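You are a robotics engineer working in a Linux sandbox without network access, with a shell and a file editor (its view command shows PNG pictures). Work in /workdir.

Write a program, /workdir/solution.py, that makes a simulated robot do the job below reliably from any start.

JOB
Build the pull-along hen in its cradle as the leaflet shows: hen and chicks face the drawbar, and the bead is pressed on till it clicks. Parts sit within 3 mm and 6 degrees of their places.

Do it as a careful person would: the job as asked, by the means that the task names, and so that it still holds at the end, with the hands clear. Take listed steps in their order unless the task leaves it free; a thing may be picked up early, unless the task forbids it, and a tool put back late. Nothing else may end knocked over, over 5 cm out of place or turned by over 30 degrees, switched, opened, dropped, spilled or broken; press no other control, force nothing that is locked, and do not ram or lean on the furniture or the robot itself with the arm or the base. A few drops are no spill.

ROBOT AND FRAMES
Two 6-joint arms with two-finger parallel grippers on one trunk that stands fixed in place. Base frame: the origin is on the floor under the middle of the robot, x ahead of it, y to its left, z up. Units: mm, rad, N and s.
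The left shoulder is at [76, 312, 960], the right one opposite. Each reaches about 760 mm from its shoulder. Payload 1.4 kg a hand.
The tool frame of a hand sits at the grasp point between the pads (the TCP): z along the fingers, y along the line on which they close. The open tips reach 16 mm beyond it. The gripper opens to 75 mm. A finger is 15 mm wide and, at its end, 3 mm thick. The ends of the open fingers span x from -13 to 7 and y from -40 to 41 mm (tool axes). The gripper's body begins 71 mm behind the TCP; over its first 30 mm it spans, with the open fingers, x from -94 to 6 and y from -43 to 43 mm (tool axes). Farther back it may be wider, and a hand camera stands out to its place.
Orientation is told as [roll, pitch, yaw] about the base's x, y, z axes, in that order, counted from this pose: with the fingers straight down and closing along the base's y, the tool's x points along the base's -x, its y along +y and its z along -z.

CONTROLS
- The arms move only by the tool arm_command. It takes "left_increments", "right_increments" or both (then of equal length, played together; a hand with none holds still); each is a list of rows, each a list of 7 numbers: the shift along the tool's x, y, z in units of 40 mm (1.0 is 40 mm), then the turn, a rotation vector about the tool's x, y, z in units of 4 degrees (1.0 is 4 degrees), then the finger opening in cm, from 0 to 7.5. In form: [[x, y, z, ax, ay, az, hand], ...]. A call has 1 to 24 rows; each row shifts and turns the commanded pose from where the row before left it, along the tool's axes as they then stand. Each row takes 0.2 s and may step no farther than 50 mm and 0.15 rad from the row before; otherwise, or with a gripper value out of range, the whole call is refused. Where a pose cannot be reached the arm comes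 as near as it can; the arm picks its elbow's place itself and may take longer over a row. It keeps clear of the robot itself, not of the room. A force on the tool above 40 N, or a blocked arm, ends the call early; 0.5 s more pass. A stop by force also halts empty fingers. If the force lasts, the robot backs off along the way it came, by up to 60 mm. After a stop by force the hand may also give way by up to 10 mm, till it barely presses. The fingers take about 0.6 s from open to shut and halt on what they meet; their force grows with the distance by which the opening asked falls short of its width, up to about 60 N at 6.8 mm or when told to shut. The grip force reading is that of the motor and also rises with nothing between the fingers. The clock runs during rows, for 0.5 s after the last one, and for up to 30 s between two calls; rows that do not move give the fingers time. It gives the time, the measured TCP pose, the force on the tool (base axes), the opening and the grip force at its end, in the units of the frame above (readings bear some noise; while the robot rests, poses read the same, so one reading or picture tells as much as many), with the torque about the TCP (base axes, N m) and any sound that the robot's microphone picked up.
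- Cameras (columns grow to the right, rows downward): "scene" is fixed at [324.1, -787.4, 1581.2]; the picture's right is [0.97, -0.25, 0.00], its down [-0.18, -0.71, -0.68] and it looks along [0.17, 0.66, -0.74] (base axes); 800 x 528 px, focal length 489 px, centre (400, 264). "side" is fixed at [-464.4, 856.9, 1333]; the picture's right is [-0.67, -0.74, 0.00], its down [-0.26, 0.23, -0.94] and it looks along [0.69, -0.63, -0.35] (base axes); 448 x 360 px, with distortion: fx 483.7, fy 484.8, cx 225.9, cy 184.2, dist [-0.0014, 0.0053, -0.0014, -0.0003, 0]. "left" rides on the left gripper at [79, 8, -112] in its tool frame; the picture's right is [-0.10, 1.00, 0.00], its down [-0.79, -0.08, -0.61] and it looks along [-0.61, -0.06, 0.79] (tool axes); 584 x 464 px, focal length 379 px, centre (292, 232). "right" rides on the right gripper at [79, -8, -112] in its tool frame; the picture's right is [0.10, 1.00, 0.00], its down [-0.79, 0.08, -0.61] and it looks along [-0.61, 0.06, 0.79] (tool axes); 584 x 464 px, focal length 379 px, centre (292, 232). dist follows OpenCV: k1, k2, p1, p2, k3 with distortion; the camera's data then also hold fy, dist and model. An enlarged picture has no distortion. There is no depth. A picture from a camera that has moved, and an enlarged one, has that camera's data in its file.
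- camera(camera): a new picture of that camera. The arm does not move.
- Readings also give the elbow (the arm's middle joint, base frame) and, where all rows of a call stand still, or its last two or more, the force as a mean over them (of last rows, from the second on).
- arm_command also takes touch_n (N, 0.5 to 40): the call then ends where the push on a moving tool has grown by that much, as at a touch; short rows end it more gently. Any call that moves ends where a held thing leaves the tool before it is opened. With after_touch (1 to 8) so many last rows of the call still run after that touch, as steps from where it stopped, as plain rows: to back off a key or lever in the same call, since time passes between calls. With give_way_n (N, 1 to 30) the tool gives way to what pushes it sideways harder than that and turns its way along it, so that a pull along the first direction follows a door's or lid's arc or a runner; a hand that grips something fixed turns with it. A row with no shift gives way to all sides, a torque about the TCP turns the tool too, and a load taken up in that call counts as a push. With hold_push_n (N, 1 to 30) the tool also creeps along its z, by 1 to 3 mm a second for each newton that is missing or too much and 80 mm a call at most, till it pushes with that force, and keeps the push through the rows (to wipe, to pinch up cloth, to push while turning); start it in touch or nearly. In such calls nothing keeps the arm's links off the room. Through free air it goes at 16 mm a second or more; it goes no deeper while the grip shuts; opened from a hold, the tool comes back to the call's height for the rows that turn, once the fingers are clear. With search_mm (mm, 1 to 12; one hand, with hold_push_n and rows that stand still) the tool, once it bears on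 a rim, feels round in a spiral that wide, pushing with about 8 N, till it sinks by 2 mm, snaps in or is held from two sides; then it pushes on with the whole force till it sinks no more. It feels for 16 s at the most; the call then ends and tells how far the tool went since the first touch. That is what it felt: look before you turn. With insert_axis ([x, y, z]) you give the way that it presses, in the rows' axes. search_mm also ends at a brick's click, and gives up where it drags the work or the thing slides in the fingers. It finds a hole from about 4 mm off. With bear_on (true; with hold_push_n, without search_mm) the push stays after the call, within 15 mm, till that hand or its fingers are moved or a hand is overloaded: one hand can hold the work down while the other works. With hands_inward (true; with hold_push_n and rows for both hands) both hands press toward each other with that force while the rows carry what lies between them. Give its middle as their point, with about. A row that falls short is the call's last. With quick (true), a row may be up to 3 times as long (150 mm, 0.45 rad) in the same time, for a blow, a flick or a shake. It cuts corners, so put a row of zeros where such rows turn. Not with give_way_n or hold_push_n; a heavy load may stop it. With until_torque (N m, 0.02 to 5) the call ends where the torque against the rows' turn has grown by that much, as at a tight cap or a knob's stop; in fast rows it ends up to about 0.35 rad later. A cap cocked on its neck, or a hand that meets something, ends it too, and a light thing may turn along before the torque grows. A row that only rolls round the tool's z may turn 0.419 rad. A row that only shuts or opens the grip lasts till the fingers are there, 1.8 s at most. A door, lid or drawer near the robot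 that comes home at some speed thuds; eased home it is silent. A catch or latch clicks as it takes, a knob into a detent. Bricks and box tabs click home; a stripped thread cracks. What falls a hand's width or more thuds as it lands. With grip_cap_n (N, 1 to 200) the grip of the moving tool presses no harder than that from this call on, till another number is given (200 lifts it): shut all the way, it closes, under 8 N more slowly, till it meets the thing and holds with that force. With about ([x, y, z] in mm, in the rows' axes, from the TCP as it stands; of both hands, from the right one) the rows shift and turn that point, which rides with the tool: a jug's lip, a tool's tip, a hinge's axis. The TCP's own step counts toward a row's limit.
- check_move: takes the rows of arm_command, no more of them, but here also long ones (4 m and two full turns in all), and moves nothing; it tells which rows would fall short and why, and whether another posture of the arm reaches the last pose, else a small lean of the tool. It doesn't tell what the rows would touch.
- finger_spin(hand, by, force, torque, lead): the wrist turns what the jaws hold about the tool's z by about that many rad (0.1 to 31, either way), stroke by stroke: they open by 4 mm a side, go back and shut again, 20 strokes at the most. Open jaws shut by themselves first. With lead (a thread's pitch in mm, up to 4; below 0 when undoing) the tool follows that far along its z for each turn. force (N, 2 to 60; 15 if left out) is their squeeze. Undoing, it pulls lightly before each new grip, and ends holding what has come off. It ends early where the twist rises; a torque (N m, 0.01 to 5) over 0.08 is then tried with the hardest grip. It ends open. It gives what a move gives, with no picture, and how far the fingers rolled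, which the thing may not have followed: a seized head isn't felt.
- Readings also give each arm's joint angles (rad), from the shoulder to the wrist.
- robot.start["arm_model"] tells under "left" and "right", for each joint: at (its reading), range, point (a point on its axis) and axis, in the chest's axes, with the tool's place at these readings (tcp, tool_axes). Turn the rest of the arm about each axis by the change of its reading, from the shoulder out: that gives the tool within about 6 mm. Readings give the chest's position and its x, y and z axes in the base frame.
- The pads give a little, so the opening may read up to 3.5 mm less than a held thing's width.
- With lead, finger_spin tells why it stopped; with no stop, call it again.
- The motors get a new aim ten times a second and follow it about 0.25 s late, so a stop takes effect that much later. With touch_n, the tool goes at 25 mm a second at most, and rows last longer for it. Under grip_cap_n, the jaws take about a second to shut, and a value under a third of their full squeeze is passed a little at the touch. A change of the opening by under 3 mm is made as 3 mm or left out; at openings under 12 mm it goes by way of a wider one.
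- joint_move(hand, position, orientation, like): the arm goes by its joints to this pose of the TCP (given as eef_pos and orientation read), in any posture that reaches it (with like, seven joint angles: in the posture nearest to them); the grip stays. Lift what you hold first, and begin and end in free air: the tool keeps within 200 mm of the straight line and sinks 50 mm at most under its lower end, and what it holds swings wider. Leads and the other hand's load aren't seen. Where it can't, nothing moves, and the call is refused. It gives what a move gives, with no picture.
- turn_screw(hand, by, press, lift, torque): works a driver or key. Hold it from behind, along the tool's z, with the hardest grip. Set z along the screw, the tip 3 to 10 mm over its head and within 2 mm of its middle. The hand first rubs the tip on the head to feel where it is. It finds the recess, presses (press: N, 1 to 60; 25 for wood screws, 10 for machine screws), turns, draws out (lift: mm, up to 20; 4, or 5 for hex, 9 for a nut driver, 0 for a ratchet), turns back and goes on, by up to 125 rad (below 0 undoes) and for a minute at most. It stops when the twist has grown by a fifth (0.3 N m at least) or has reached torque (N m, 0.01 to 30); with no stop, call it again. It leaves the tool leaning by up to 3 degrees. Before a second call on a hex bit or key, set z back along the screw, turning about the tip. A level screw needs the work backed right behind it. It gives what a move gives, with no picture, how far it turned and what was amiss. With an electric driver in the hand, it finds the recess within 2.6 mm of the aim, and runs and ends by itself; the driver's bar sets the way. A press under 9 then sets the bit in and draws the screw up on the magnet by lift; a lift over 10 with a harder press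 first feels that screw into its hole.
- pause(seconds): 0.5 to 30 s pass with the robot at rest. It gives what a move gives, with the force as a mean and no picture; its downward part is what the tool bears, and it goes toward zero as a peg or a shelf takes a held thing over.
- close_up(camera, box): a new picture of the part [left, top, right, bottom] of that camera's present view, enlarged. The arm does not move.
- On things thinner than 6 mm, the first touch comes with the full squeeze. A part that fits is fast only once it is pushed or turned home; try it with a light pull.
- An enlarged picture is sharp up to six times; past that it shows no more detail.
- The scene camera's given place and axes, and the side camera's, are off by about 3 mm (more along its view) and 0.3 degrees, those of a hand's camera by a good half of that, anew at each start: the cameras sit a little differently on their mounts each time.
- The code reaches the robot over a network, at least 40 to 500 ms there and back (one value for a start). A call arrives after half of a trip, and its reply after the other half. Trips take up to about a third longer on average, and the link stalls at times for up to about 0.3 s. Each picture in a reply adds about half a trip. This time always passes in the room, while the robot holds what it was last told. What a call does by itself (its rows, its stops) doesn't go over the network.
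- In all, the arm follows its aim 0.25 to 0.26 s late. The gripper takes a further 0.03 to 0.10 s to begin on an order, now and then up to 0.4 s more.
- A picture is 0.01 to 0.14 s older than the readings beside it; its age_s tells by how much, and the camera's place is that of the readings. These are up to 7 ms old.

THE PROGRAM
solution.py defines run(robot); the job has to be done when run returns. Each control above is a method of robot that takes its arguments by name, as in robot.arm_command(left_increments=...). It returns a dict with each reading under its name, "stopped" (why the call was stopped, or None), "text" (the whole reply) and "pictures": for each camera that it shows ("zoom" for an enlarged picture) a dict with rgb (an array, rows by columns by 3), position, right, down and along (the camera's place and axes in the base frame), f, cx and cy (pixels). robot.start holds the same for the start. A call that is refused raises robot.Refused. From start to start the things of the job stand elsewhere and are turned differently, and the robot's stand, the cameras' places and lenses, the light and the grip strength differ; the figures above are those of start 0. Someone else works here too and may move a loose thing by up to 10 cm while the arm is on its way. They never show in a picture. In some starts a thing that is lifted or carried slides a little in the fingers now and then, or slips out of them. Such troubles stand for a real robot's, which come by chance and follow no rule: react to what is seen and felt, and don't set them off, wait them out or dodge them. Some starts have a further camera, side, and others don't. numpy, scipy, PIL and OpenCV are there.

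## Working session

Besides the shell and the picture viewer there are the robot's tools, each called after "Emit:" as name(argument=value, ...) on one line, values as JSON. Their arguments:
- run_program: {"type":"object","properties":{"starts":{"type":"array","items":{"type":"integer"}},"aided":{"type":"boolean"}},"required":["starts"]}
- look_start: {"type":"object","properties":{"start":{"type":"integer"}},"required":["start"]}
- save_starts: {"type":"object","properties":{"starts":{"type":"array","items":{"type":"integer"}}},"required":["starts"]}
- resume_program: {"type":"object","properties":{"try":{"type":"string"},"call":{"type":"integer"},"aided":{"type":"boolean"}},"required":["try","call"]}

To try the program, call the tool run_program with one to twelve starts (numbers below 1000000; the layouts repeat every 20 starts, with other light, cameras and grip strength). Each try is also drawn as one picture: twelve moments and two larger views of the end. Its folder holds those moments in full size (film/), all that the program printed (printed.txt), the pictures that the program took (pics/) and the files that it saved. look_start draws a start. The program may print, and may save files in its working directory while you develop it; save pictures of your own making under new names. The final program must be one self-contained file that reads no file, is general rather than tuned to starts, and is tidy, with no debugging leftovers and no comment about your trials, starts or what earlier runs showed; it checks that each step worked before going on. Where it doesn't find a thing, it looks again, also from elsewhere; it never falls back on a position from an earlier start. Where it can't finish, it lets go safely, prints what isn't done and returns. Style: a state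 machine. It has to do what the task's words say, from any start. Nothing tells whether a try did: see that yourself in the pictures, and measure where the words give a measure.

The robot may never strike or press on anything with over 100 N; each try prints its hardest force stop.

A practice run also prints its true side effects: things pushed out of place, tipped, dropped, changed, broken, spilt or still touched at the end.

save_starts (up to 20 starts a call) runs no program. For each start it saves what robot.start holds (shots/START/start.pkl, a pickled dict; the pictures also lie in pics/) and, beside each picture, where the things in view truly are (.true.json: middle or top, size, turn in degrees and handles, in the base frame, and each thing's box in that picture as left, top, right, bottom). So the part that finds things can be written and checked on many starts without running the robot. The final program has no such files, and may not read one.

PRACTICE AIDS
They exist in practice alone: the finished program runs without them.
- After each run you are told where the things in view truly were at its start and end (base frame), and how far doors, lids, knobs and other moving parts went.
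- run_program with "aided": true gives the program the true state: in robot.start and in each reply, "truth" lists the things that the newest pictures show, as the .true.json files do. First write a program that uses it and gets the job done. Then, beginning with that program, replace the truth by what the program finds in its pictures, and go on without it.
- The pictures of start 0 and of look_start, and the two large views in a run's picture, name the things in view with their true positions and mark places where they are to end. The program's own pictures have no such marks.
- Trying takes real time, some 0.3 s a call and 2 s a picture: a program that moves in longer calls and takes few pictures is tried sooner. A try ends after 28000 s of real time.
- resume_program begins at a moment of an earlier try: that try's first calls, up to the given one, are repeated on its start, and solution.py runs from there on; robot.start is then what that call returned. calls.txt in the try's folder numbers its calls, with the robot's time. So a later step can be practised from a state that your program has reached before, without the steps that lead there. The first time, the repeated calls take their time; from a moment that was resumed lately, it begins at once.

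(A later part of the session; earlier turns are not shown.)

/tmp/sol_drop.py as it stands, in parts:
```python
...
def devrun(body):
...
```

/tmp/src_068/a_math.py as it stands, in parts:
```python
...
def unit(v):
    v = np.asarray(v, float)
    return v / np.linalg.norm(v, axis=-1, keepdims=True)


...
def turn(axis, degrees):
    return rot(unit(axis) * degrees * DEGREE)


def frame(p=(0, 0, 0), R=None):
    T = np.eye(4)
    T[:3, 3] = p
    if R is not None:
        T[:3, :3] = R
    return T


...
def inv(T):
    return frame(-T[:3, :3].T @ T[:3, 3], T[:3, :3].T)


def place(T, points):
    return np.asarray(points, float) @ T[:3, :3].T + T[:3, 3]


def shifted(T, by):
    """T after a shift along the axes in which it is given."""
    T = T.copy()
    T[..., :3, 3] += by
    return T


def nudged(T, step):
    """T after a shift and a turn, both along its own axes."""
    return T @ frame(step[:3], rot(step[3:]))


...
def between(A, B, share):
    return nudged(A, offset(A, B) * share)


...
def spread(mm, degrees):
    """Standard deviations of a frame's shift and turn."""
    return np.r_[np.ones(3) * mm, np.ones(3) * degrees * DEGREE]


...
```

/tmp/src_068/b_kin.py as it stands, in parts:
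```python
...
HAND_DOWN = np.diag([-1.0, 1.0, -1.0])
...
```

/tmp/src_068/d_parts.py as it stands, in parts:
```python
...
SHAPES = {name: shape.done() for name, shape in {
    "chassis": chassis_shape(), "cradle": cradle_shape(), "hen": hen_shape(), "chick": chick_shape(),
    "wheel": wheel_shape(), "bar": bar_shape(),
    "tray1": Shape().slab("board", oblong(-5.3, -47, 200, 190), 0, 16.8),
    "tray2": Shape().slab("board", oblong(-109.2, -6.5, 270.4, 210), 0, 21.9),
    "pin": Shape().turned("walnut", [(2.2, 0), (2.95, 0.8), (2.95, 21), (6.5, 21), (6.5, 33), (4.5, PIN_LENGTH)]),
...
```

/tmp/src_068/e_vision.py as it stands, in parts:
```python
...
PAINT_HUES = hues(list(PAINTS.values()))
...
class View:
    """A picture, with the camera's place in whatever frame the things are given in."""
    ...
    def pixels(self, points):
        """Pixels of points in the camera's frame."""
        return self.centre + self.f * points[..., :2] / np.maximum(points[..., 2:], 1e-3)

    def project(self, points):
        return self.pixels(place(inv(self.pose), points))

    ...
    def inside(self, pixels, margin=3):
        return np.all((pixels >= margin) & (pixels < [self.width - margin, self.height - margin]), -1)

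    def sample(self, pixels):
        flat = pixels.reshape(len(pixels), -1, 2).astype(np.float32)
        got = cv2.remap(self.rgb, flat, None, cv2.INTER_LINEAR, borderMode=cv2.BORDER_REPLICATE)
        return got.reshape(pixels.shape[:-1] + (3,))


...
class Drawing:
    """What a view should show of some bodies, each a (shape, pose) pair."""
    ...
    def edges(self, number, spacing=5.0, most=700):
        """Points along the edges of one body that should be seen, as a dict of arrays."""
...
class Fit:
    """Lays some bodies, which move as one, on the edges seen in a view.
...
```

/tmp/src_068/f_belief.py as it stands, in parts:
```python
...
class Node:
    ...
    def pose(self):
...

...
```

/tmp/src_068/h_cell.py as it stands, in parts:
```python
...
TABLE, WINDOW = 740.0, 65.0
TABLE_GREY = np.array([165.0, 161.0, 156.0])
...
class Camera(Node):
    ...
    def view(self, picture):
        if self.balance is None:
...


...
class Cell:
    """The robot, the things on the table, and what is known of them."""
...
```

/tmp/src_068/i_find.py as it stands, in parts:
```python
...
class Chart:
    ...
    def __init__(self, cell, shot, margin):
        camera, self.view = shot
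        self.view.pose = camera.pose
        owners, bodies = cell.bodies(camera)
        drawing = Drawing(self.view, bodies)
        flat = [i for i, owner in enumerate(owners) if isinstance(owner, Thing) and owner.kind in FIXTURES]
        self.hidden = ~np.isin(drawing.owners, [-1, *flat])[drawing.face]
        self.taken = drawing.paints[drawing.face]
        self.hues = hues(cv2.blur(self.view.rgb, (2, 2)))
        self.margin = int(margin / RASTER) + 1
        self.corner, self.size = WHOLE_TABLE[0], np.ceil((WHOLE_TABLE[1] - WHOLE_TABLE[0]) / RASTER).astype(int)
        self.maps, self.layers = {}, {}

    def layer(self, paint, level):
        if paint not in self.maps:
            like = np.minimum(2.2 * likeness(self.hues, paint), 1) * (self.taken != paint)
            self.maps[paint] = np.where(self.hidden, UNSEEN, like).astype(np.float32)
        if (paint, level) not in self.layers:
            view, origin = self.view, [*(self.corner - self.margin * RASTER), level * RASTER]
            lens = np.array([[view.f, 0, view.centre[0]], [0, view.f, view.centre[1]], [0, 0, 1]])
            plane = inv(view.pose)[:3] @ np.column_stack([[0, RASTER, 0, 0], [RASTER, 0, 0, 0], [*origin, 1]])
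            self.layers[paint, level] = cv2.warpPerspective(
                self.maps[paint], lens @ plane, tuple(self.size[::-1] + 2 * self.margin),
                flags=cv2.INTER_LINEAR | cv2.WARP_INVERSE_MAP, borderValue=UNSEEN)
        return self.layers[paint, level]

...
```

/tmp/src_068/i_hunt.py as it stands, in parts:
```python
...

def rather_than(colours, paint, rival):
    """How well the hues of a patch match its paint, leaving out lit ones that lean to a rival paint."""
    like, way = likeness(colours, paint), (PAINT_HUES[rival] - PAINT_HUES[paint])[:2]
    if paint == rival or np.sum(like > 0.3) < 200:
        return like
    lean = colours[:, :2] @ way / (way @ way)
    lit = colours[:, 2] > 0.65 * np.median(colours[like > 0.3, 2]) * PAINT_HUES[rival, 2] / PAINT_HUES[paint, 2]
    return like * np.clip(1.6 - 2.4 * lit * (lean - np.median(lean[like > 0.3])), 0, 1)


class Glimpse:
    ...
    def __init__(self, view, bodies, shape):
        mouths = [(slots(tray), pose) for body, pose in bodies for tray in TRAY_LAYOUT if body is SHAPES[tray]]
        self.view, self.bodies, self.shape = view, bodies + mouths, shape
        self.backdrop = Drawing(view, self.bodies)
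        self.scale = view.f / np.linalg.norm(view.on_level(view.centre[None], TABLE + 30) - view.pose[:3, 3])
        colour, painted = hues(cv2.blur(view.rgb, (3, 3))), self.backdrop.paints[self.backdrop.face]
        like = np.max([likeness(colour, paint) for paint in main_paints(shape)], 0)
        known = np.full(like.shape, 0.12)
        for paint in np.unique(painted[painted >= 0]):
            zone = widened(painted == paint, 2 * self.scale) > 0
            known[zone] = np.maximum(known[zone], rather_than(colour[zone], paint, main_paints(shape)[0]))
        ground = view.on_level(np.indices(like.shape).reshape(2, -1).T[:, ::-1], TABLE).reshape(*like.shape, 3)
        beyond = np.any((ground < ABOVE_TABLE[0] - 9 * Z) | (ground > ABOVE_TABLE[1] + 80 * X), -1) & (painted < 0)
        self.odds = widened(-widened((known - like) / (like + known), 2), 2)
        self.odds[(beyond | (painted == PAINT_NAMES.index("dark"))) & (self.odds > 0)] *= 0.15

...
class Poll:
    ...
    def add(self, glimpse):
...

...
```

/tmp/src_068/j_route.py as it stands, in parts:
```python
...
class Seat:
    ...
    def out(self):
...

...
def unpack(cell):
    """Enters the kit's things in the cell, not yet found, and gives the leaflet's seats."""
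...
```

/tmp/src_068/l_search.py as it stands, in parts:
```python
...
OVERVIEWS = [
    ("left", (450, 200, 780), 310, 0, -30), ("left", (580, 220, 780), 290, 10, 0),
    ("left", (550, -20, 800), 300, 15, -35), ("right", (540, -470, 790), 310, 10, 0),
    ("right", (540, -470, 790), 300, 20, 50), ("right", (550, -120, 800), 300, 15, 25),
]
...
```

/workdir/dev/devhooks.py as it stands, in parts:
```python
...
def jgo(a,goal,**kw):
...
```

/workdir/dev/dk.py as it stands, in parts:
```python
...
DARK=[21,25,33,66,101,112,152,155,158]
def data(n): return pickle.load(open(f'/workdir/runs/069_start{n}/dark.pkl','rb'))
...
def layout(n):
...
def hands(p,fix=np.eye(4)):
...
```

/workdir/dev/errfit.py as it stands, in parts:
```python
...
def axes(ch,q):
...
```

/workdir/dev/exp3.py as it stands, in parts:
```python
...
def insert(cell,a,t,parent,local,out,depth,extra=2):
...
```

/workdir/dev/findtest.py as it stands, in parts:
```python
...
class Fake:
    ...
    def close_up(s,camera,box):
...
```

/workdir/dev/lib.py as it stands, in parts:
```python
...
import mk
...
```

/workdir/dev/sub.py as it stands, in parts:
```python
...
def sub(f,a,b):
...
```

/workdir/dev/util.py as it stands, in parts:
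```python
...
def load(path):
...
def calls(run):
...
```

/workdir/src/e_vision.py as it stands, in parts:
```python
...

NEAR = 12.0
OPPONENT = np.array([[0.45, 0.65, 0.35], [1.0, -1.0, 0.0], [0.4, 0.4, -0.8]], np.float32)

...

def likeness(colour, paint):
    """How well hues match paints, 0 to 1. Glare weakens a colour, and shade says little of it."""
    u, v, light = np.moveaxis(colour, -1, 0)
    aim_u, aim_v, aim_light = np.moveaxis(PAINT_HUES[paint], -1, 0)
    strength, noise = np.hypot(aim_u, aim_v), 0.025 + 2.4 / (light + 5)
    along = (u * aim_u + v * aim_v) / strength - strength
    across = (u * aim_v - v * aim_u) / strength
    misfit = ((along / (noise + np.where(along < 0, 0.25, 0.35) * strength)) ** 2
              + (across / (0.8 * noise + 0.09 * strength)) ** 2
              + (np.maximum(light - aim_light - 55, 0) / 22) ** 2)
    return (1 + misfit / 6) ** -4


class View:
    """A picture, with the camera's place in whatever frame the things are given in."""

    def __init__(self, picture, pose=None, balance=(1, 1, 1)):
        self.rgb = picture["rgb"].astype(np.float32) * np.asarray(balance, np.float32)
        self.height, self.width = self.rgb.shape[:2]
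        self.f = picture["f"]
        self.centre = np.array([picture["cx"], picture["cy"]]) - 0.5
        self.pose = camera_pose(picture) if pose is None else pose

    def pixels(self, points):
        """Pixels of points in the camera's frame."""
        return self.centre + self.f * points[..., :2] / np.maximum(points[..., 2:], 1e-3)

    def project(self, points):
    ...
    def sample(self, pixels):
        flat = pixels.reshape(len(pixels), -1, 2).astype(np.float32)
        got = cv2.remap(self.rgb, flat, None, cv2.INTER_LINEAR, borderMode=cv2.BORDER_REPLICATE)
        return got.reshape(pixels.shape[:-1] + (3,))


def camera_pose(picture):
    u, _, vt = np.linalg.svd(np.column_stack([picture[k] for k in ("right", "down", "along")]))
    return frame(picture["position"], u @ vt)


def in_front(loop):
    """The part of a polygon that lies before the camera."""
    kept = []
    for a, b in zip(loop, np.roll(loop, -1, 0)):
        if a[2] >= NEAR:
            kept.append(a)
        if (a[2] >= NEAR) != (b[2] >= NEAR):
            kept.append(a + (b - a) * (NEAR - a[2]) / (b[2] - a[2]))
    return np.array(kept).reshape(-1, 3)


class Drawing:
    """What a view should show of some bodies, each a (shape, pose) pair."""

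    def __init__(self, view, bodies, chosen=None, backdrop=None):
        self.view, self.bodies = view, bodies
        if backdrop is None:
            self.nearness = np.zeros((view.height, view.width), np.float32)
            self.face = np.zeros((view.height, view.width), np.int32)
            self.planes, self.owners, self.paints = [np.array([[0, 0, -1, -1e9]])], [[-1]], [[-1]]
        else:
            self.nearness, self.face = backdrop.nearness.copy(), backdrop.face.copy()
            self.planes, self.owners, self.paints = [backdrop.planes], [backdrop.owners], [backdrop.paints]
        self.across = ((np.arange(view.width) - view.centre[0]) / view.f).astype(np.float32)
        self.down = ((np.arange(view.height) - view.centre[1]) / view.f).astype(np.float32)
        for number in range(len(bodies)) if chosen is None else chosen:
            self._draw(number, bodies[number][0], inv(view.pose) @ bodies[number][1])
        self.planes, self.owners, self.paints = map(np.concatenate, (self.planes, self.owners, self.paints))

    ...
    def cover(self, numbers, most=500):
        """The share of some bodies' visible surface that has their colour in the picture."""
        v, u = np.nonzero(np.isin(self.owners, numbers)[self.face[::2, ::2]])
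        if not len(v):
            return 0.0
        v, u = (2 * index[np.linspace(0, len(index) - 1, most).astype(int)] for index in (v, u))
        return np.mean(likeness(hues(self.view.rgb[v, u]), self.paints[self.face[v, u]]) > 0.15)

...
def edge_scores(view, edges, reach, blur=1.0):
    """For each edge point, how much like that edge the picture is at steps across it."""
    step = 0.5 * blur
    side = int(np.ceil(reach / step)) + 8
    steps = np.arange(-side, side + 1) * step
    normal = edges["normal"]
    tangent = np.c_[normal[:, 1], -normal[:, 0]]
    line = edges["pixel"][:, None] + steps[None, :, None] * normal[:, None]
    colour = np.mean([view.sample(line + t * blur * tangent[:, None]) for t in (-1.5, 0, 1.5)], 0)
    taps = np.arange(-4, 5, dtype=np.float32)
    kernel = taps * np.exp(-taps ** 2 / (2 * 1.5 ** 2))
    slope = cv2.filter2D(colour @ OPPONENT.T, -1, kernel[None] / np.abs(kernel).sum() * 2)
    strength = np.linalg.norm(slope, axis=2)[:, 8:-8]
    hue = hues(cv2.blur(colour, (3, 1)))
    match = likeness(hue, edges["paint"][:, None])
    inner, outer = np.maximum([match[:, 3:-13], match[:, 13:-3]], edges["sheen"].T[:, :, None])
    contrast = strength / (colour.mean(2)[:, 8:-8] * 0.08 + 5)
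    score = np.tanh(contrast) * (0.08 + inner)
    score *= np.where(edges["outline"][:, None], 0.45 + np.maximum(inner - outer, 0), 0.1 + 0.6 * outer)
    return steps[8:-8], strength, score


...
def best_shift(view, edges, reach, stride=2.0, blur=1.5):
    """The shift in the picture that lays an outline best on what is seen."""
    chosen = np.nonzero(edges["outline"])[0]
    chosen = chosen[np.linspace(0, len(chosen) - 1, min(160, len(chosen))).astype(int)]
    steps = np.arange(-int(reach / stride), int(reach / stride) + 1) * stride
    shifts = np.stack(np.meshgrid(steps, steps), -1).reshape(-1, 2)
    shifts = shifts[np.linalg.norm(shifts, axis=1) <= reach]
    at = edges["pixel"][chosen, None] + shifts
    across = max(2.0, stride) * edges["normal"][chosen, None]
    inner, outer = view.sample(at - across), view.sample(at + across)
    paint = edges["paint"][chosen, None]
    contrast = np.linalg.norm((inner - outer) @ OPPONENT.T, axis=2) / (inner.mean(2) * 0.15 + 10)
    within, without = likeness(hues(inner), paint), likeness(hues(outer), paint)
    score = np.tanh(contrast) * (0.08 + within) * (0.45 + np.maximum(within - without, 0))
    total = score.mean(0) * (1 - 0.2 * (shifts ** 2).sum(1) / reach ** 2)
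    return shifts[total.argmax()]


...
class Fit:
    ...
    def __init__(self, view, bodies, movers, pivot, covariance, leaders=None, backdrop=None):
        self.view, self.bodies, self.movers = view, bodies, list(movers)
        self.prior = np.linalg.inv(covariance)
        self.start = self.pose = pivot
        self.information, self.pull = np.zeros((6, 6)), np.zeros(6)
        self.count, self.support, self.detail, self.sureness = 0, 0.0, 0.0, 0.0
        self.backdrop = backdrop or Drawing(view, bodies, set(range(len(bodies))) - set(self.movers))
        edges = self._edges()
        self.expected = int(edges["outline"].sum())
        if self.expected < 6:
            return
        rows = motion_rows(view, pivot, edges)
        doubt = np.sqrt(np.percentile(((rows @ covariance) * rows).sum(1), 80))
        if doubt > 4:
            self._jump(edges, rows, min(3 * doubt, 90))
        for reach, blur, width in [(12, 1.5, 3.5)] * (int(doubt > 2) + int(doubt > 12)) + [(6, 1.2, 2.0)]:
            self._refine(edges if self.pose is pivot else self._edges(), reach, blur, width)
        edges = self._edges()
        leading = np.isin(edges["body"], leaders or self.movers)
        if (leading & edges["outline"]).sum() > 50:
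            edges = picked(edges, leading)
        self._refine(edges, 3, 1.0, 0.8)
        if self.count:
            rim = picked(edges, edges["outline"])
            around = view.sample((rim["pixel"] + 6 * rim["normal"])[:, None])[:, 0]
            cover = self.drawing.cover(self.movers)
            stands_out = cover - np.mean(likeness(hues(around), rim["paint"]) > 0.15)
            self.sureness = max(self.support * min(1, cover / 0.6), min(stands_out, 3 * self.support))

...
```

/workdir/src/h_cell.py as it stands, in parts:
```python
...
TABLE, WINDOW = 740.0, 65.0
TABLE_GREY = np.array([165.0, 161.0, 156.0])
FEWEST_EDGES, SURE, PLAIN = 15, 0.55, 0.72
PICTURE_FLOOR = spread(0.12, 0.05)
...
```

```bash
cd /workdir/dev; cat > t75.py <<'E'
from dk import *
for n in(25,158):
    P=data(n)
    for k in('over0','over2z','over3','over3z','over4'): print(n,k,P[k]['rgb'].mean((1,2,3)).round(2),P[k]['rgb'].mean(0).max())
spots = np.array([(x, y, TABLE) for x in range(350, 760, 10) for y in range(-600, 450, 10)])
for run,b in(('066_start158',dict(left=.85,right=.65)),('062_start112',dict(left=.9,right=.7)),('066_start152',dict(left=.37,right=.35))):
    print(run)
    for c in calls(run):
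        if c['file'] and c['file'].split('_')[-1][:-4] in b:
            p=load(c['file']);k=b[c['file'].split('_')[-1][:-4]];m=cv2.GaussianBlur(p['rgb'].astype(np.float32),(0,0),3);m=np.maximum(m-k*np.exp(1-m/k),0).astype(np.float32);v=View(dict(p,rgb=m));px=v.project(spots);px=px[v.inside(px)]
            print('  ',c['file'].split('/')[-1],'table',np.percentile(v.sample(px[:,None])[:,0].mean(1),75).round(1),'mean',m.mean().round(2),'max',m.max().round(),np.round(p['position']),np.round(p['along'],1))
E
time python3 t75.py
```

```text
25 over0 [0.86 0.99 0.9  0.85 0.87 0.88 0.87 0.85 0.86 0.84] 8.1
25 over2z [0.89 0.87 0.82 0.89 0.88 1.05 0.83 0.83 0.88 0.99] 10.2
25 over3 [4.89 5.43 5.99 5.49 5.6  5.06 5.25 4.83 5.31 5.15] 250.4
25 over3z [ 8.02  8.46  8.67  8.75  8.22  7.96  9.24  9.11  8.93 10.93] 250.2
25 over4 [5.5  6.02 5.98 5.8  5.03 5.72 7.4  6.92 5.55 5.42] 242.4
158 over0 [1.55 1.75 1.63 1.7  1.74 1.71 1.76 1.67 1.76 1.57] 41.0
158 over2z [1.67 1.58 1.54 1.76 1.62 1.69 1.64 1.59 1.78 1.55] 49.7
158 over3 [3.68 3.88 3.92 3.63 3.99 3.91 4.01 3.61 3.78 3.41] 219.7
158 over3z [6.3  6.17 6.48 6.48 5.61 6.08 6.13 6.81 5.69 6.09] 172.2
158 over4 [4.8  4.94 4.67 5.96 6.21 5.17 5.17 5.42 5.22 5.21] 244.7
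066_start158
   003_left.png table 1.8 mean 1.47 max 9.0 [ 296.  310. 1022.] [ 0.5 -0.4 -0.8]
   007_left.png table 1.7 mean 1.17 max 5.0 [369. 238. 975.] [ 0.7 -0.1 -0.7]
   012_left.png table 1.9 mean 1.24 max 67.0 [363. 129. 981.] [ 0.6 -0.5 -0.6]
   016_right.png table 3.9 mean 4.19 max 151.0 [ 313. -489.  998.] [ 0.7  0.1 -0.7]
   018_right.png table 3.2 mean 4.39 max 118.0 [ 390. -674.  951.] [ 0.5  0.7 -0.5]
   021_right.png table 3.8 mean 2.27 max 12.0 [ 341. -236.  980.] [ 0.7  0.4 -0.6]
   024_right.png table 4.0 mean 2.31 max 71.0 [ 348. -154. 1066.] [ 0.4 -0.1 -0.9]
   027_left.png table 2.3 mean 1.97 max 115.0 [ 462.  100. 1010.] [-0.3 -0.7 -0.6]
   030_left.png table 1.7 mean 1.07 max 12.0 [ 447.  200. 1067.] [-0.1 -0.2 -1. ]
   033_right.png table 3.2 mean 1.64 max 35.0 [ 472. -117. 1003.] [ 0.2  0.7 -0.7]
   038_right.png table 3.7 mean 2.34 max 10.0 [ 583. -156. 1084.] [ 0.3  0.3 -0.9]
   041_left.png table 2.8 mean 2.8 max 156.0 [452. 190. 949.] [ 0.7 -0.7 -0.2]
   044_right.png table 4.0 mean 3.84 max 137.0 [ 526. -434. 1082.] [ 0.   0.1 -1. ]
   051_right.png table 4.5 mean 2.61 max 28.0 [ 349. -154. 1060.] [ 0.4 -0.1 -0.9]
   055_left.png table 3.7 mean 2.49 max 109.0 [ 462.   97. 1009.] [-0.3 -0.7 -0.6]
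   058_left.png table 2.1 mean 1.31 max 17.0 [ 447.  200. 1068.] [-0.1 -0.2 -1. ]
   061_right.png table 3.0 mean 1.56 max 12.0 [ 473. -118. 1004.] [ 0.2  0.7 -0.7]
   066_right.png table 3.9 mean 2.49 max 11.0 [ 585. -157. 1085.] [ 0.3  0.3 -0.9]
   069_left.png table 2.5 mean 2.59 max 151.0 [451. 190. 951.] [ 0.7 -0.7 -0.2]
   072_right.png table 4.0 mean 3.74 max 132.0 [ 524. -434. 1080.] [ 0.   0.1 -1. ]
062_start112
   007_left.png table 1.5 mean 1.13 max 6.0 [ 298.  311. 1022.] [ 0.5 -0.4 -0.8]
   014_left.png table 1.5 mean 1.08 max 6.0 [367. 239. 975.] [ 0.7 -0.1 -0.7]
   021_left.png table 1.7 mean 2.14 max 182.0 [367. 130. 982.] [ 0.6 -0.5 -0.6]
   025_right.png table 3.8 mean 5.6 max 182.0 [ 312. -489.  999.] [ 0.7  0.1 -0.7]
   032_right.png table 4.2 mean 5.11 max 144.0 [ 390. -674.  951.] [ 0.5  0.7 -0.5]
   036_right.png table 3.7 mean 2.14 max 12.0 [ 342. -235.  982.] [ 0.7  0.4 -0.6]
   041_right.png table 3.7 mean 2.24 max 11.0 [ 347. -154. 1065.] [ 0.4 -0.1 -0.9]
   043_left.png table 1.8 mean 1.62 max 110.0 [ 459.   97. 1006.] [-0.3 -0.7 -0.6]
   047_left.png table 1.8 mean 1.13 max 6.0 [ 446.  198. 1064.] [-0.1 -0.2 -1. ]
   053_right.png table 3.6 mean 2.73 max 11.0 [ 587. -153. 1085.] [ 0.3  0.3 -0.9]
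   056_left.png table 2.3 mean 2.68 max 167.0 [452. 186. 948.] [ 0.7 -0.7 -0.3]
   059_right.png table 4.3 mean 4.23 max 164.0 [ 527. -431. 1079.] [-0.   0.2 -1. ]
   066_right.png table 3.2 mean 2.0 max 9.0 [ 346. -154. 1066.] [ 0.4 -0.1 -0.9]
   070_left.png table 2.1 mean 1.81 max 115.0 [ 460.   94. 1008.] [-0.3 -0.7 -0.6]
   074_left.png table 1.9 mean 1.16 max 8.0 [ 446.  198. 1063.] [-0.1 -0.2 -1. ]
   079_right.png table 4.0 mean 2.94 max 11.0 [ 587. -151. 1086.] [ 0.3  0.4 -0.9]
   082_left.png table 2.3 mean 2.69 max 163.0 [453. 186. 948.] [ 0.7 -0.7 -0.2]
   085_right.png table 3.5 mean 3.66 max 154.0 [ 528. -430. 1080.] [ 0.   0.2 -1. ]
066_start152
   007_left.png table 1.4 mean 1.15 max 8.0 [ 294.  312. 1021.] [ 0.5 -0.4 -0.8]
   015_left.png table 1.5 mean 1.03 max 7.0 [372. 238. 972.] [ 0.7 -0.1 -0.7]
   027_left.png table 1.7 mean 2.04 max 188.0 [368. 126. 984.] [ 0.6 -0.5 -0.6]
   033_right.png table 6.4 mean 7.25 max 215.0 [ 314. -491.  996.] [ 0.7  0.1 -0.7]
   040_right.png table 6.8 mean 8.02 max 196.0 [ 398. -656.  947.] [ 0.5  0.7 -0.5]
   047_right.png table 4.4 mean 2.35 max 17.0 [ 336. -227.  983.] [ 0.6  0.5 -0.6]
   052_right.png table 4.0 mean 2.25 max 11.0 [ 338. -148. 1083.] [ 0.4 -0.  -0.9]
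   055_left.png table 2.1 mean 1.91 max 126.0 [ 461.   88. 1006.] [-0.4 -0.7 -0.6]
   058_left.png table 1.9 mean 1.04 max 5.0 [ 449.  191. 1064.] [-0.1 -0.2 -1. ]
   064_right.png table 3.8 mean 2.86 max 12.0 [ 582. -138. 1088.] [ 0.2  0.4 -0.9]
   068_left.png table 2.5 mean 1.99 max 95.0 [452. 135. 992.] [ 0.8 -0.4 -0.5]
   072_right.png table 3.8 mean 2.93 max 126.0 [ 532. -421. 1080.] [-0.1  0.2 -1. ]
   078_right.png table 4.5 mean 2.6 max 13.0 [ 338. -147. 1084.] [ 0.4 -0.  -0.9]
   082_left.png table 2.3 mean 2.01 max 136.0 [ 460.   86. 1004.] [-0.4 -0.7 -0.6]
   085_left.png table 2.0 mean 1.1 max 5.0 [ 449.  192. 1060.] [-0.1 -0.2 -1. ]
   091_right.png table 4.4 mean 3.27 max 14.0 [ 585. -136. 1087.] [ 0.2  0.4 -0.9]
   095_left.png table 2.2 mean 1.79 max 87.0 [451. 135. 994.] [ 0.8 -0.4 -0.5]
   099_right.png table 4.1 mean 3.12 max 130.0 [ 530. -420. 1086.] [-0.   0.2 -1. ]
real	0m1.858s
user	0m1.603s
sys	0m0.239s
```

```bash
cd /workdir; cat > dev/exp_ae.py <<'E'
def body(robot):
    cell=Cell(robot);unpack(cell);t0=time.time()
    B={c:np.percentile(cv2.GaussianBlur(p['rgb'][...,2].astype(np.float32),(0,0),8),4) for c,p in robot.start['pictures'].items()}
    spots = np.array([(x, y, TABLE) for x in range(350, 760, 10) for y in range(-600, 450, 10)])
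    def say(tag,c,L):
        p=L[0];k=B[c];m=cv2.GaussianBlur(np.mean([q['rgb'] for q in L],0).astype(np.float32),(0,0),3);m=np.maximum(m-k*np.exp(1-m/k),0).astype(np.float32);v=View(dict(p,rgb=m));px=v.project(spots);px=px[v.inside(px)]
        print(tag,c,'table',np.percentile(v.sample(px[:,None])[:,0].mean(1),75).round(1) if len(px) else '-','mean',m.mean().round(2),'max',m.max().round(),[round(float(q['rgb'].mean()),2) for q in L])
    def pic(tag,c,box=None): say(tag,c,[(robot.camera(camera=c)['pictures'][c] if box is None else robot.close_up(camera=c,box=box)['pictures']['zoom']) for _ in range(3)])
    for c,p in robot.start['pictures'].items(): say('start',c,[p])
    for c in('left','right','scene'): pic('rest',c)
    for side,i in(('left',0),('right',3)):
        a=cell.arms[side];home=a.pose;_,point,distance,pitch,yaw=OVERVIEWS[i];axes=turn(Z,yaw)@turn(Y,-pitch)@HAND_DOWN
        goal=frame(point-axes@place(cell.cameras[side].local,distance*Z),axes)
        for s in(.1,.4,.7,1,.4,0,1):
            jgo(a,between(home,goal,s));pic(f'way {s}',side)
        pic('zoom',side,[200,100,400,259]);pic('again',side);pic('scene','scene')
run=devrun(body)
E
dev/b exp_ae
```

```text
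(no output)
```

Emit:
run_program(starts=[25,152])

```text
start 25: the program ran to its end; ended at 40 s after 83 calls; force stops 0; side effects: none; picture: runs/070_start25/film.png
truly, at the start (base frame, mm): red wheel middle [612.0, 277.0, 773.0], turned -116.0 degrees; walnut linchpin middle [555.0, 332.0, 763.0], turned -116.0 degrees; red wheel middle [571.0, 192.0, 773.0], turned -116.0 degrees; walnut linchpin middle [534.0, 288.0, 763.0], turned -116.0 degrees; red wheel middle [675.0, 246.0, 773.0], turned -116.0 degrees; walnut linchpin middle [513.0, 245.0, 763.0], turned -116.0 degrees; red wheel middle [634.0, 161.0, 773.0], turned -116.0 degrees; walnut linchpin middle [493.0, 202.0, 763.0], turned -116.0 degrees; walnut drawbar middle [410.0, 244.0, 745.0], turned -79.0 degrees; wooden hen middle [658.0, -411.0, 816.0], turned -83.0 degrees; walnut wing middle [509.0, -425.0, 764.0], turned -83.0 degrees; walnut wing middle [517.0, -500.0, 764.0], turned -83.0 degrees; red comb middle [501.0, -359.0, 768.0], turned -83.0 degrees; teal tail feather middle [575.0, -345.0, 786.0], turned -83.0 degrees; orange tail feather middle [583.0, -418.0, 784.0], turned -83.0 degrees; blue tail feather middle [592.0, -491.0, 776.0], turned -83.0 degrees
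truly, at the end (base frame, mm): red wheel middle [612.0, 277.0, 773.0], turned -116.0 degrees; walnut linchpin middle [555.0, 332.0, 763.0], turned -116.0 degrees; red wheel middle [571.0, 192.0, 773.0], turned -116.0 degrees; walnut linchpin middle [534.0, 288.0, 763.0], turned -116.0 degrees; red wheel middle [675.0, 246.0, 773.0], turned -116.0 degrees; walnut linchpin middle [513.0, 245.0, 763.0], turned -116.0 degrees; red wheel middle [634.0, 161.0, 773.0], turned -116.0 degrees; walnut linchpin middle [493.0, 202.0, 763.0], turned -116.0 degrees; walnut drawbar middle [410.0, 244.0, 745.0], turned -79.0 degrees; wooden hen middle [658.0, -411.0, 816.0], turned -83.0 degrees; walnut wing middle [509.0, -425.0, 764.0], turned -83.0 degrees; walnut wing middle [517.0, -500.0, 764.0], turned -83.0 degrees; red comb middle [501.0, -359.0, 768.0], turned -83.0 degrees; teal tail feather middle [575.0, -345.0, 786.0], turned -83.0 degrees; orange tail feather middle [583.0, -418.0, 784.0], turned -83.0 degrees; blue tail feather middle [592.0, -491.0, 776.0], turned -83.0 degrees

start 152: the program ran to its end; ended at 35 s after 83 calls; force stops 0; side effects: none; picture: runs/070_start152/film.png
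truly, at the start (base frame, mm): red wheel middle [648.0, 319.0, 773.0], turned -104.0 degrees; walnut linchpin middle [581.0, 361.0, 763.0], turned -104.0 degrees; red wheel middle [626.0, 228.0, 773.0], turned -104.0 degrees; walnut linchpin middle [570.0, 314.0, 763.0], turned -104.0 degrees; red wheel middle [716.0, 302.0, 773.0], turned -104.0 degrees; walnut linchpin middle [558.0, 268.0, 763.0], turned -104.0 degrees; red wheel middle [694.0, 211.0, 773.0], turned -104.0 degrees; walnut linchpin middle [547.0, 221.0, 763.0], turned -104.0 degrees; walnut drawbar middle [469.0, 339.0, 745.0], turned -99.0 degrees; wooden hen middle [614.0, -511.0, 816.0], turned -115.0 degrees; walnut wing middle [479.0, -445.0, 764.0], turned -115.0 degrees; walnut wing middle [447.0, -513.0, 764.0], turned -115.0 degrees; red comb middle [507.0, -385.0, 768.0], turned -115.0 degrees; teal tail feather middle [577.0, -411.0, 786.0], turned -115.0 degrees; orange tail feather middle [546.0, -478.0, 784.0], turned -115.0 degrees; blue tail feather middle [515.0, -544.0, 776.0], turned -115.0 degrees
truly, at the end (base frame, mm): red wheel middle [648.0, 319.0, 773.0], turned -104.0 degrees; walnut linchpin middle [581.0, 361.0, 763.0], turned -104.0 degrees; red wheel middle [626.0, 228.0, 773.0], turned -104.0 degrees; walnut linchpin middle [570.0, 314.0, 763.0], turned -104.0 degrees; red wheel middle [716.0, 302.0, 773.0], turned -104.0 degrees; walnut linchpin middle [558.0, 268.0, 763.0], turned -104.0 degrees; red wheel middle [694.0, 211.0, 773.0], turned -104.0 degrees; walnut linchpin middle [547.0, 221.0, 763.0], turned -104.0 degrees; walnut drawbar middle [469.0, 339.0, 745.0], turned -99.0 degrees; wooden hen middle [614.0, -511.0, 816.0], turned -115.0 degrees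; walnut wing middle [479.0, -445.0, 764.0], turned -115.0 degrees; walnut wing middle [447.0, -513.0, 764.0], turned -115.0 degrees; red comb middle [507.0, -385.0, 768.0], turned -115.0 degrees; teal tail feather middle [577.0, -411.0, 786.0], turned -115.0 degrees; orange tail feather middle [546.0, -478.0, 784.0], turned -115.0 degrees; blue tail feather middle [515.0, -544.0, 776.0], turned -115.0 degrees
```

```bash
cd /workdir; paste runs/070_start25/log.txt runs/070_start152/log.txt | column -t -s$'\t'
```

```text
bash: column: command not found
```

```bash
cd /workdir; paste <(sed 's/\[.*//' runs/070_start25/log.txt) <(sed 's/\[.*//' runs/070_start152/log.txt | sed 's/.*table/table/')
```

```text
start scene table 3.8 mean 5.5 max 114.0 	table 4.8 mean 5.47 max 186.0 
start right table 3.5 mean 2.82 max 90.0 	table 5.9 mean 4.81 max 203.0 
start left table 2.0 mean 1.31 max 19.0 	table 4.4 mean 1.99 max 12.0 
start side table 3.4 mean 3.56 max 109.0 	table 5.4 mean 3.46 max 163.0 
rest left table 0.7 mean 0.58 max 15.0 	table 1.8 mean 1.19 max 11.0 
rest right table 1.1 mean 1.24 max 86.0 	table 3.3 mean 3.92 max 207.0 
rest scene table 3.5 mean 5.32 max 114.0 	table 4.8 mean 5.46 max 186.0 
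way 0.1 left table 0.7 mean 0.57 max 7.0 	table 1.9 mean 1.35 max 27.0 
way 0.4 left table 0.7 mean 0.61 max 17.0 	table 1.8 mean 1.32 max 27.0 
way 0.7 left table 0.7 mean 0.56 max 12.0 	table 1.9 mean 1.31 max 19.0 
way 1 left table 0.6 mean 0.46 max 5.0 	table 1.7 mean 1.21 max 8.0 
way 0.4 left table 0.8 mean 0.68 max 19.0 	table 1.9 mean 1.37 max 28.0 
way 0 left table 0.8 mean 0.68 max 19.0 	table 2.2 mean 1.47 max 12.0 
way 1 left table 0.5 mean 0.42 max 4.0 	table 1.9 mean 1.3 max 9.0 
zoom left table 0.7 mean 0.56 max 2.0 	table 2.0 mean 1.78 max 4.0 
again left table 0.6 mean 0.48 max 5.0 	table 1.7 mean 1.17 max 8.0 
scene scene table 3.5 mean 5.44 max 114.0 	table 4.8 mean 5.47 max 185.0 
way 0.1 right table 3.0 mean 2.41 max 92.0 	table 6.5 mean 5.43 max 217.0 
way 0.4 right table 3.3 mean 2.83 max 150.0 	table 6.0 mean 5.65 max 207.0 
way 0.7 right table 3.9 mean 3.37 max 179.0 	table 7.1 mean 6.97 max 224.0 
way 1 right table 4.6 mean 4.76 max 181.0 	table 6.0 mean 6.83 max 197.0 
way 0.4 right table 3.4 mean 2.93 max 157.0 	table 6.3 mean 5.84 max 214.0 
   OUT OF REACH -0.037036529783114336	table 5.0 mean 4.31 max 193.0 
way 0 right table 2.9 mean 2.27 max 84.0 	table 7.2 mean 7.83 max 212.0 
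way 1 right table 4.1 mean 4.5 max 177.0 	table 5.6 mean 8.49 max 188.0 
zoom right table 6.1 mean 7.14 max 224.0 	table 7.0 mean 7.62 max 208.0 
again right table 4.6 mean 4.85 max 185.0 	table 4.9 mean 4.17 max 119.0 
scene scene table 4.1 mean 5.58 max 115.0 	
```

```bash
cd /workdir; rm -rf runs/070_*/pics; cat > /tmp/e.py <<'E'
import sys; sys.path.insert(0,'/workdir/dev')
from sub import *
between('e_','def likeness(colour, paint):','class View:','')
sub('e_','''    """A picture, with the camera's place in whatever frame the things are given in."""

''','''    """A picture, with the camera's place in whatever frame the things are given in."""

    hues = staticmethod(hues)
    faintest, banding, leeway = 5.0, (0.0, 0.0), 22.0

''')
sub('e_','''        return got.reshape(pixels.shape[:-1] + (3,))

''','''        return got.reshape(pixels.shape[:-1] + (3,))

    def likeness(self, colour, paint):
        """How well hues match paints, 0 to 1. Glare weakens a colour, and shade says little of it."""
        u, v, light = np.moveaxis(colour, -1, 0)
        aim_u, aim_v, aim_light = np.moveaxis(PAINT_HUES[paint], -1, 0)
        strength, (band_u, band_v) = np.hypot(aim_u, aim_v), self.banding
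        along = (u * aim_u + v * aim_v) / strength - strength
        across = (u * aim_v - v * aim_u) / strength
        noise = [0.025 + (2.4 + np.hypot(band_u * a, band_v * b) / strength) / (light + 5)
                 for a, b in ((aim_u, aim_v), (aim_v, aim_u))]
        misfit = ((along / (noise[0] + np.where(along < 0, 0.25, 0.35) * strength)) ** 2
                  + (across / (0.8 * noise[1] + 0.09 * strength)) ** 2
                  + (np.maximum(light - aim_light - 55, 0) / self.leeway) ** 2)
        return (1 + misfit / 6) ** -4


TUNE = dict(faint=0.25, bu=0.15, bv=0.15, leeway=30, top=170, sun=100, knee=110, lift=0.1, s0=300)


class DimView(View):
    """A picture in which the table has a colour of only a few levels, and patches of sunlight outshine the rest."""

    def __init__(self, picture, pose, table):
        gain, self.steps = TABLE_GREY.mean() / table.mean(), TABLE_GREY / table
        super().__init__(picture, pose, gain)
        self.tint, self.faintest = self.steps / gain, 5 + TUNE["faint"] * gain
        self.banding, self.leeway = self.steps[1:] * [TUNE["bu"], TUNE["bv"]], TUNE["leeway"]

    def hues(self, rgb):
        light = rgb.mean(-1, keepdims=True)
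        rgb = rgb / (1 + (1 / self.tint - 1) * TUNE["s0"] / np.maximum(light, TUNE["s0"])) + TUNE["lift"] * self.steps
        light = rgb.mean(-1, keepdims=True) + 1e-3
        return hues(rgb * np.interp(light, (0, TUNE["knee"], 300, 600), (0, TUNE["knee"], TUNE["top"], TUNE["sun"])) / light)

''')
sub('e_','NEAR = 12.0\n','NEAR, TABLE_GREY = 12.0, np.array([165.0, 161.0, 156.0])\n')
sub('h_','TABLE_GREY = np.array([165.0, 161.0, 156.0])\n','')
sub('e_','return np.mean(likeness(hues(self.view.rgb[v, u]), self.paints','return np.mean(self.view.likeness(self.view.hues(self.view.rgb[v, u]), self.paints')
sub('e_','''    hue = hues(cv2.blur(colour, (3, 1)))
    match = likeness(hue, edges["paint"][:, None])
''','''    match = view.likeness(view.hues(cv2.blur(colour, (3, 1))), edges["paint"][:, None])
''')
sub('e_','* 0.08 + 5)','* 0.08 + view.faintest)')
sub('e_','* 0.15 + 10)','* 0.15 + 2 * view.faintest)')
sub('e_','within, without = likeness(hues(inner), paint), likeness(hues(outer), paint)','within, without = (view.likeness(view.hues(rgb), paint) for rgb in (inner, outer))')
sub('e_','np.mean(likeness(hues(around), rim','np.mean(view.likeness(view.hues(around), rim')
f='/workdir/src/i_find.py'
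sub(f,'self.hues = hues(cv2','self.hues = self.view.hues(cv2');sub(f,'2.2 * likeness(','2.2 * self.view.likeness(')
f='/workdir/src/i_hunt.py'
sub(f,'def rather_than(colours,','def rather_than(view, colours,');sub(f,'like, way = likeness(','like, way = view.likeness(')
sub(f,'colour, painted = hues(','colour, painted = view.hues(');sub(f,'np.max([likeness(','np.max([view.likeness(');sub(f,'rather_than(colour[zone]','rather_than(view, colour[zone]')
E
python3 /tmp/e.py; cd dev; cat > dkb.py <<'E'
"dark benchmark"
from dk import *
import multiprocessing as mp
cv2.setNumThreads(1)
C=pickle.load(open('/tmp/dkcache.pkl','rb'));LOW=(25,112,158)
spots = np.array([(x, y, TABLE) for x in range(350, 760, 10) for y in range(-600, 450, 10)])
def lin2(c,s):
    b=1.1*c['black'];m=cv2.GaussianBlur(c['sum'].astype(np.float32)/10,(0,0),s);return np.maximum(m-b*np.exp(1-m/b),0).astype(np.float32)
def tab(c):
    v=View(dict(c,rgb=lin2(c,2)),c['true']);px=v.project(spots);px=px[v.inside(px)];x=v.sample(px[:,None])[:,0];l=x.mean(1);top=np.percentile(l,75);return x[(l>.6*top)&(l<1.4*top)].mean(0)
TAB={(n,c):tab(C[n,k]) for n in DARK for c,k in(('scene','scene'),('side','scene'),('left','over1'),('right','over5'))}
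TUNE.update(blur=1.0)
def dview(n,k):
    c=C[n,k];t=TAB[n,c['name']];return DimView(dict(c,rgb=lin2(c,TUNE['blur']*(1.6 if t.mean()<2.2 else 1))),c['true'],t)
def one(a):
    n,k,T=a;TUNE.update(T);v=dview(n,k);c=C[n,k];L=layout(n);B=[(SHAPES[x],P) for x,P in L]+hands(c,v.pose@inv(c['pose']));rs=np.random.default_rng(n+len(k));out=[]
    D=Drawing(v,B);area=np.bincount(D.owners[D.face].ravel()+1,minlength=len(B)+1)[1:];seen=set()
    for i in np.argsort(-area[:len(L)]):
        kind,P=L[i]
        if kind in('cradle','tray1','tray2') or kind in seen or area[i]<450: continue
        seen.add(kind);back=Drawing(v,B,set(range(len(B)))-{i});mid=SHAPES[kind].middle;piv=P@frame(mid);ray=unit(piv[:3,3]-v.pose[:3,3]);res=[]
        sg=spread(1.5,.4 if kind=='chassis' else 2)
        for t in range(3):
            p0=nudged(piv,rs.normal(0,sg*.8))
            if t==2: p0=shifted(p0,unit(np.cross(ray,rs.normal(size=3)))*(SHAPES[kind].radius*.6+8 if kind!='chassis' else 15))
            BB=list(B);BB[i]=(B[i][0],p0@frame(-mid));f=Fit(v,BB,[i],p0,np.diag(sg**2),backdrop=back);res.append(f)
        if res[0].expected>=25:
            lat=lambda a,b:np.linalg.norm(np.cross(a[:3,3]-b[:3,3],ray))
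            out.append((n,k,kind,c['name']=='left' and n in LOW,res[0].sureness,res[1].sureness,lat(res[0].pose,piv),lat(res[0].pose,res[1].pose),res[2].sureness,res[0].support))
    return out
KEYS=[(n,k) for n,k in C if k not in('scene','scene_t1','scene_t2','over0')]
def bench(pool,verbose=False,**T):
    R=sum(pool.map(one,[(n,k,dict(TUNE,**T)) for n,k in KEYS]),[])
    def line(R):
        a=np.array([r[4:] for r in R]);s=a[:,:2]
        return f'n {len(a)} found {np.mean(s>.72):.2f} missing {np.mean(s<.55):.2f} sup {a[:,5].mean():.2f} err {np.median(a[:,2]):.2f} >2: {np.mean(a[:,2]>2):.2f} rep {np.mean(np.minimum(a[:,3],2)):.3f} decoy {np.mean(a[:,4]>.55):.2f} {np.mean(a[:,4]>.72):.2f} auc {np.mean(s[:,0,None]>a[None,:,4]):.3f}'
    print(T,line([r for r in R if not r[3]]),'| LOW',line([r for r in R if r[3]])[5:30])
    if verbose:
        for kind in sorted({r[2] for r in R}): print('   ',kind,line([r for r in R if r[2]==kind and not r[3]]))
    return R
E
cat > t76.py <<'E'
from dkb import *
def refit(a):
    n,k=a;v=dview(n,k);c=C[n,k];B=[(SHAPES[x],P) for x,P in layout(n)];best=None
    starts=[c['true']]+([C[n,k[:-1]]['true']] if k[-1]=='z' else [C[n,k+'z']['true'],c['pose']] if k[0]=='o' else [])
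    for j,s in enumerate(starts):
        v.pose=s
        for sg in[spread(3,3)]*(j==2)+[spread(4,1),spread(2,.5)]:
            H=hands(c,v.pose@inv(c['pose']));f=Fit(v,B+H,range(1,len(B)-1),v.pose,np.diag(sg**2));v.pose=v.pose@inv(f.pose)@v.pose
        if best is None or f.support+f.detail>best[0]: best=(f.support+f.detail,v.pose,f.support)
    return best
with mp.Pool(2) as pool: R=pool.map(refit,list(C))
for key,r in zip(C,R): C[key]['true']=r[1]
for n in DARK: print(n,*[f'{k} {r[2]:.2f}' for (m,k),r in zip(C,R) if m==n])
pickle.dump(C,open('/tmp/dkcache.pkl','wb'))
with mp.Pool(2) as pool: t=time.time();bench(pool,True);print(time.time()-t)
E
OMP_NUM_THREADS=1 OPENBLAS_NUM_THREADS=1 python3 t76.py
```

```text
21 scene 0.67 scene_ch 0.75 scene_t1 0.80 scene_t2 0.79 scene_post 0.75 side_post 0.88 over0 0.81 over0z 0.70 over1 0.88 over1z 0.89 over2 0.78 over2z 0.69 over3 0.80 over3z 0.72 over4 0.76 over4z 0.78 over5 0.64 over5z 0.56
25 scene 0.80 scene_ch 0.80 scene_t1 0.78 scene_t2 0.79 scene_post 0.82 side_post 0.87 over0 0.64 over0z 0.66 over1 0.72 over1z 0.75 over2 0.75 over2z 0.74 over3 0.77 over3z 0.69 over4 0.72 over4z 0.76 over5 0.61 over5z 0.37
33 scene 0.81 scene_ch 0.83 scene_t1 0.83 scene_t2 0.80 scene_post 0.82 side_post 0.66 over0 0.85 over0z 0.89 over1 0.85 over1z 0.93 over2 0.85 over2z 0.85 over3 0.75 over3z 0.65 over4 0.76 over4z 0.75 over5 0.78 over5z 0.82
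66 scene 0.64 scene_ch 0.72 scene_t1 0.81 scene_t2 0.81 scene_post 0.81 side_post 0.89 over0 0.75 over0z 0.86 over1 0.73 over1z 0.84 over2 0.80 over2z 0.74 over3 0.78 over3z 0.81 over4 0.79 over4z 0.84 over5 0.66 over5z 0.57
101 scene 0.76 scene_ch 0.77 scene_t1 0.86 scene_t2 0.72 scene_post 0.87 side_post 0.88 over0 0.79 over0z 0.81 over1 0.90 over1z 0.88 over2 0.83 over2z 0.77 over3 0.79 over3z 0.71 over4 0.78 over4z 0.72 over5 0.68 over5z 0.63
112 scene 0.77 scene_ch 0.71 scene_t1 0.77 scene_t2 0.86 scene_post 0.73 side_post 0.93 over0 0.55 over0z 0.58 over1 0.67 over1z 0.55 over2 0.61 over2z 0.76 over3 0.83 over3z 0.76 over4 0.78 over4z 0.84 over5 0.77 over5z 0.66
152 scene 0.78 scene_ch 0.78 scene_t1 0.86 scene_t2 0.86 scene_post 0.79 side_post 0.85 over0 0.83 over0z 0.79 over1 0.79 over1z 0.84 over2 0.81 over2z 0.68 over3 0.85 over3z 0.75 over4 0.82 over4z 0.80 over5 0.79 over5z 0.75
155 scene 0.74 scene_ch 0.85 scene_t1 0.77 scene_t2 0.75 scene_post 0.82 side_post 0.81 over0 0.68 over0z 0.78 over1 0.78 over1z 0.82 over2 0.69 over2z 0.69 over3 0.81 over3z 0.77 over4 0.76 over4z 0.85 over5 0.61 over5z 0.68
158 scene 0.72 scene_ch 0.77 scene_t1 0.80 scene_t2 0.83 scene_post 0.78 side_post 0.78 over0 0.61 over0z 0.68 over1 0.63 over1z 0.72 over2 0.70 over2z 0.71 over3 0.77 over3z 0.68 over4 0.83 over4z 0.77 over5 0.78 over5z 0.82
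{} n 307 found 0.66 missing 0.13 sup 0.77 err 0.39 >2: 0.04 rep 0.631 decoy 0.13 0.04 auc 0.934 | LOW found 0.56 missing 0.13 s
    bar n 5 found 0.80 missing 0.00 sup 0.87 err 0.40 >2: 0.00 rep 0.392 decoy 0.00 0.00 auc 1.000
    bead n 7 found 0.21 missing 0.57 sup 0.53 err 1.59 >2: 0.29 rep 1.852 decoy 0.29 0.00 auc 0.776
    blue n 22 found 0.82 missing 0.02 sup 0.80 err 0.90 >2: 0.00 rep 0.698 decoy 0.00 0.00 auc 1.000
    chassis n 77 found 0.52 missing 0.18 sup 0.74 err 0.26 >2: 0.00 rep 0.494 decoy 0.06 0.00 auc 0.938
    chick n 30 found 0.97 missing 0.00 sup 0.86 err 0.31 >2: 0.00 rep 0.456 decoy 0.23 0.07 auc 0.989
    comb n 6 found 0.67 missing 0.17 sup 0.70 err 0.36 >2: 0.17 rep 0.888 decoy 0.17 0.00 auc 0.972
    hen n 34 found 0.35 missing 0.37 sup 0.63 err 0.68 >2: 0.06 rep 0.743 decoy 0.03 0.00 auc 0.862
    orange n 26 found 0.85 missing 0.02 sup 0.81 err 0.47 >2: 0.04 rep 0.669 decoy 0.19 0.08 auc 0.954
    pin n 16 found 0.94 missing 0.00 sup 0.91 err 0.22 >2: 0.06 rep 0.555 decoy 0.31 0.19 auc 0.973
    teal n 19 found 0.37 missing 0.29 sup 0.71 err 0.37 >2: 0.05 rep 0.493 decoy 0.00 0.00 auc 0.967
    wheel n 38 found 0.88 missing 0.01 sup 0.83 err 0.22 >2: 0.03 rep 0.630 decoy 0.21 0.03 auc 0.979
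    wing n 27 found 0.61 missing 0.02 sup 0.77 err 0.62 >2: 0.07 rep 0.801 decoy 0.22 0.11 auc 0.934
21.961538314819336
```

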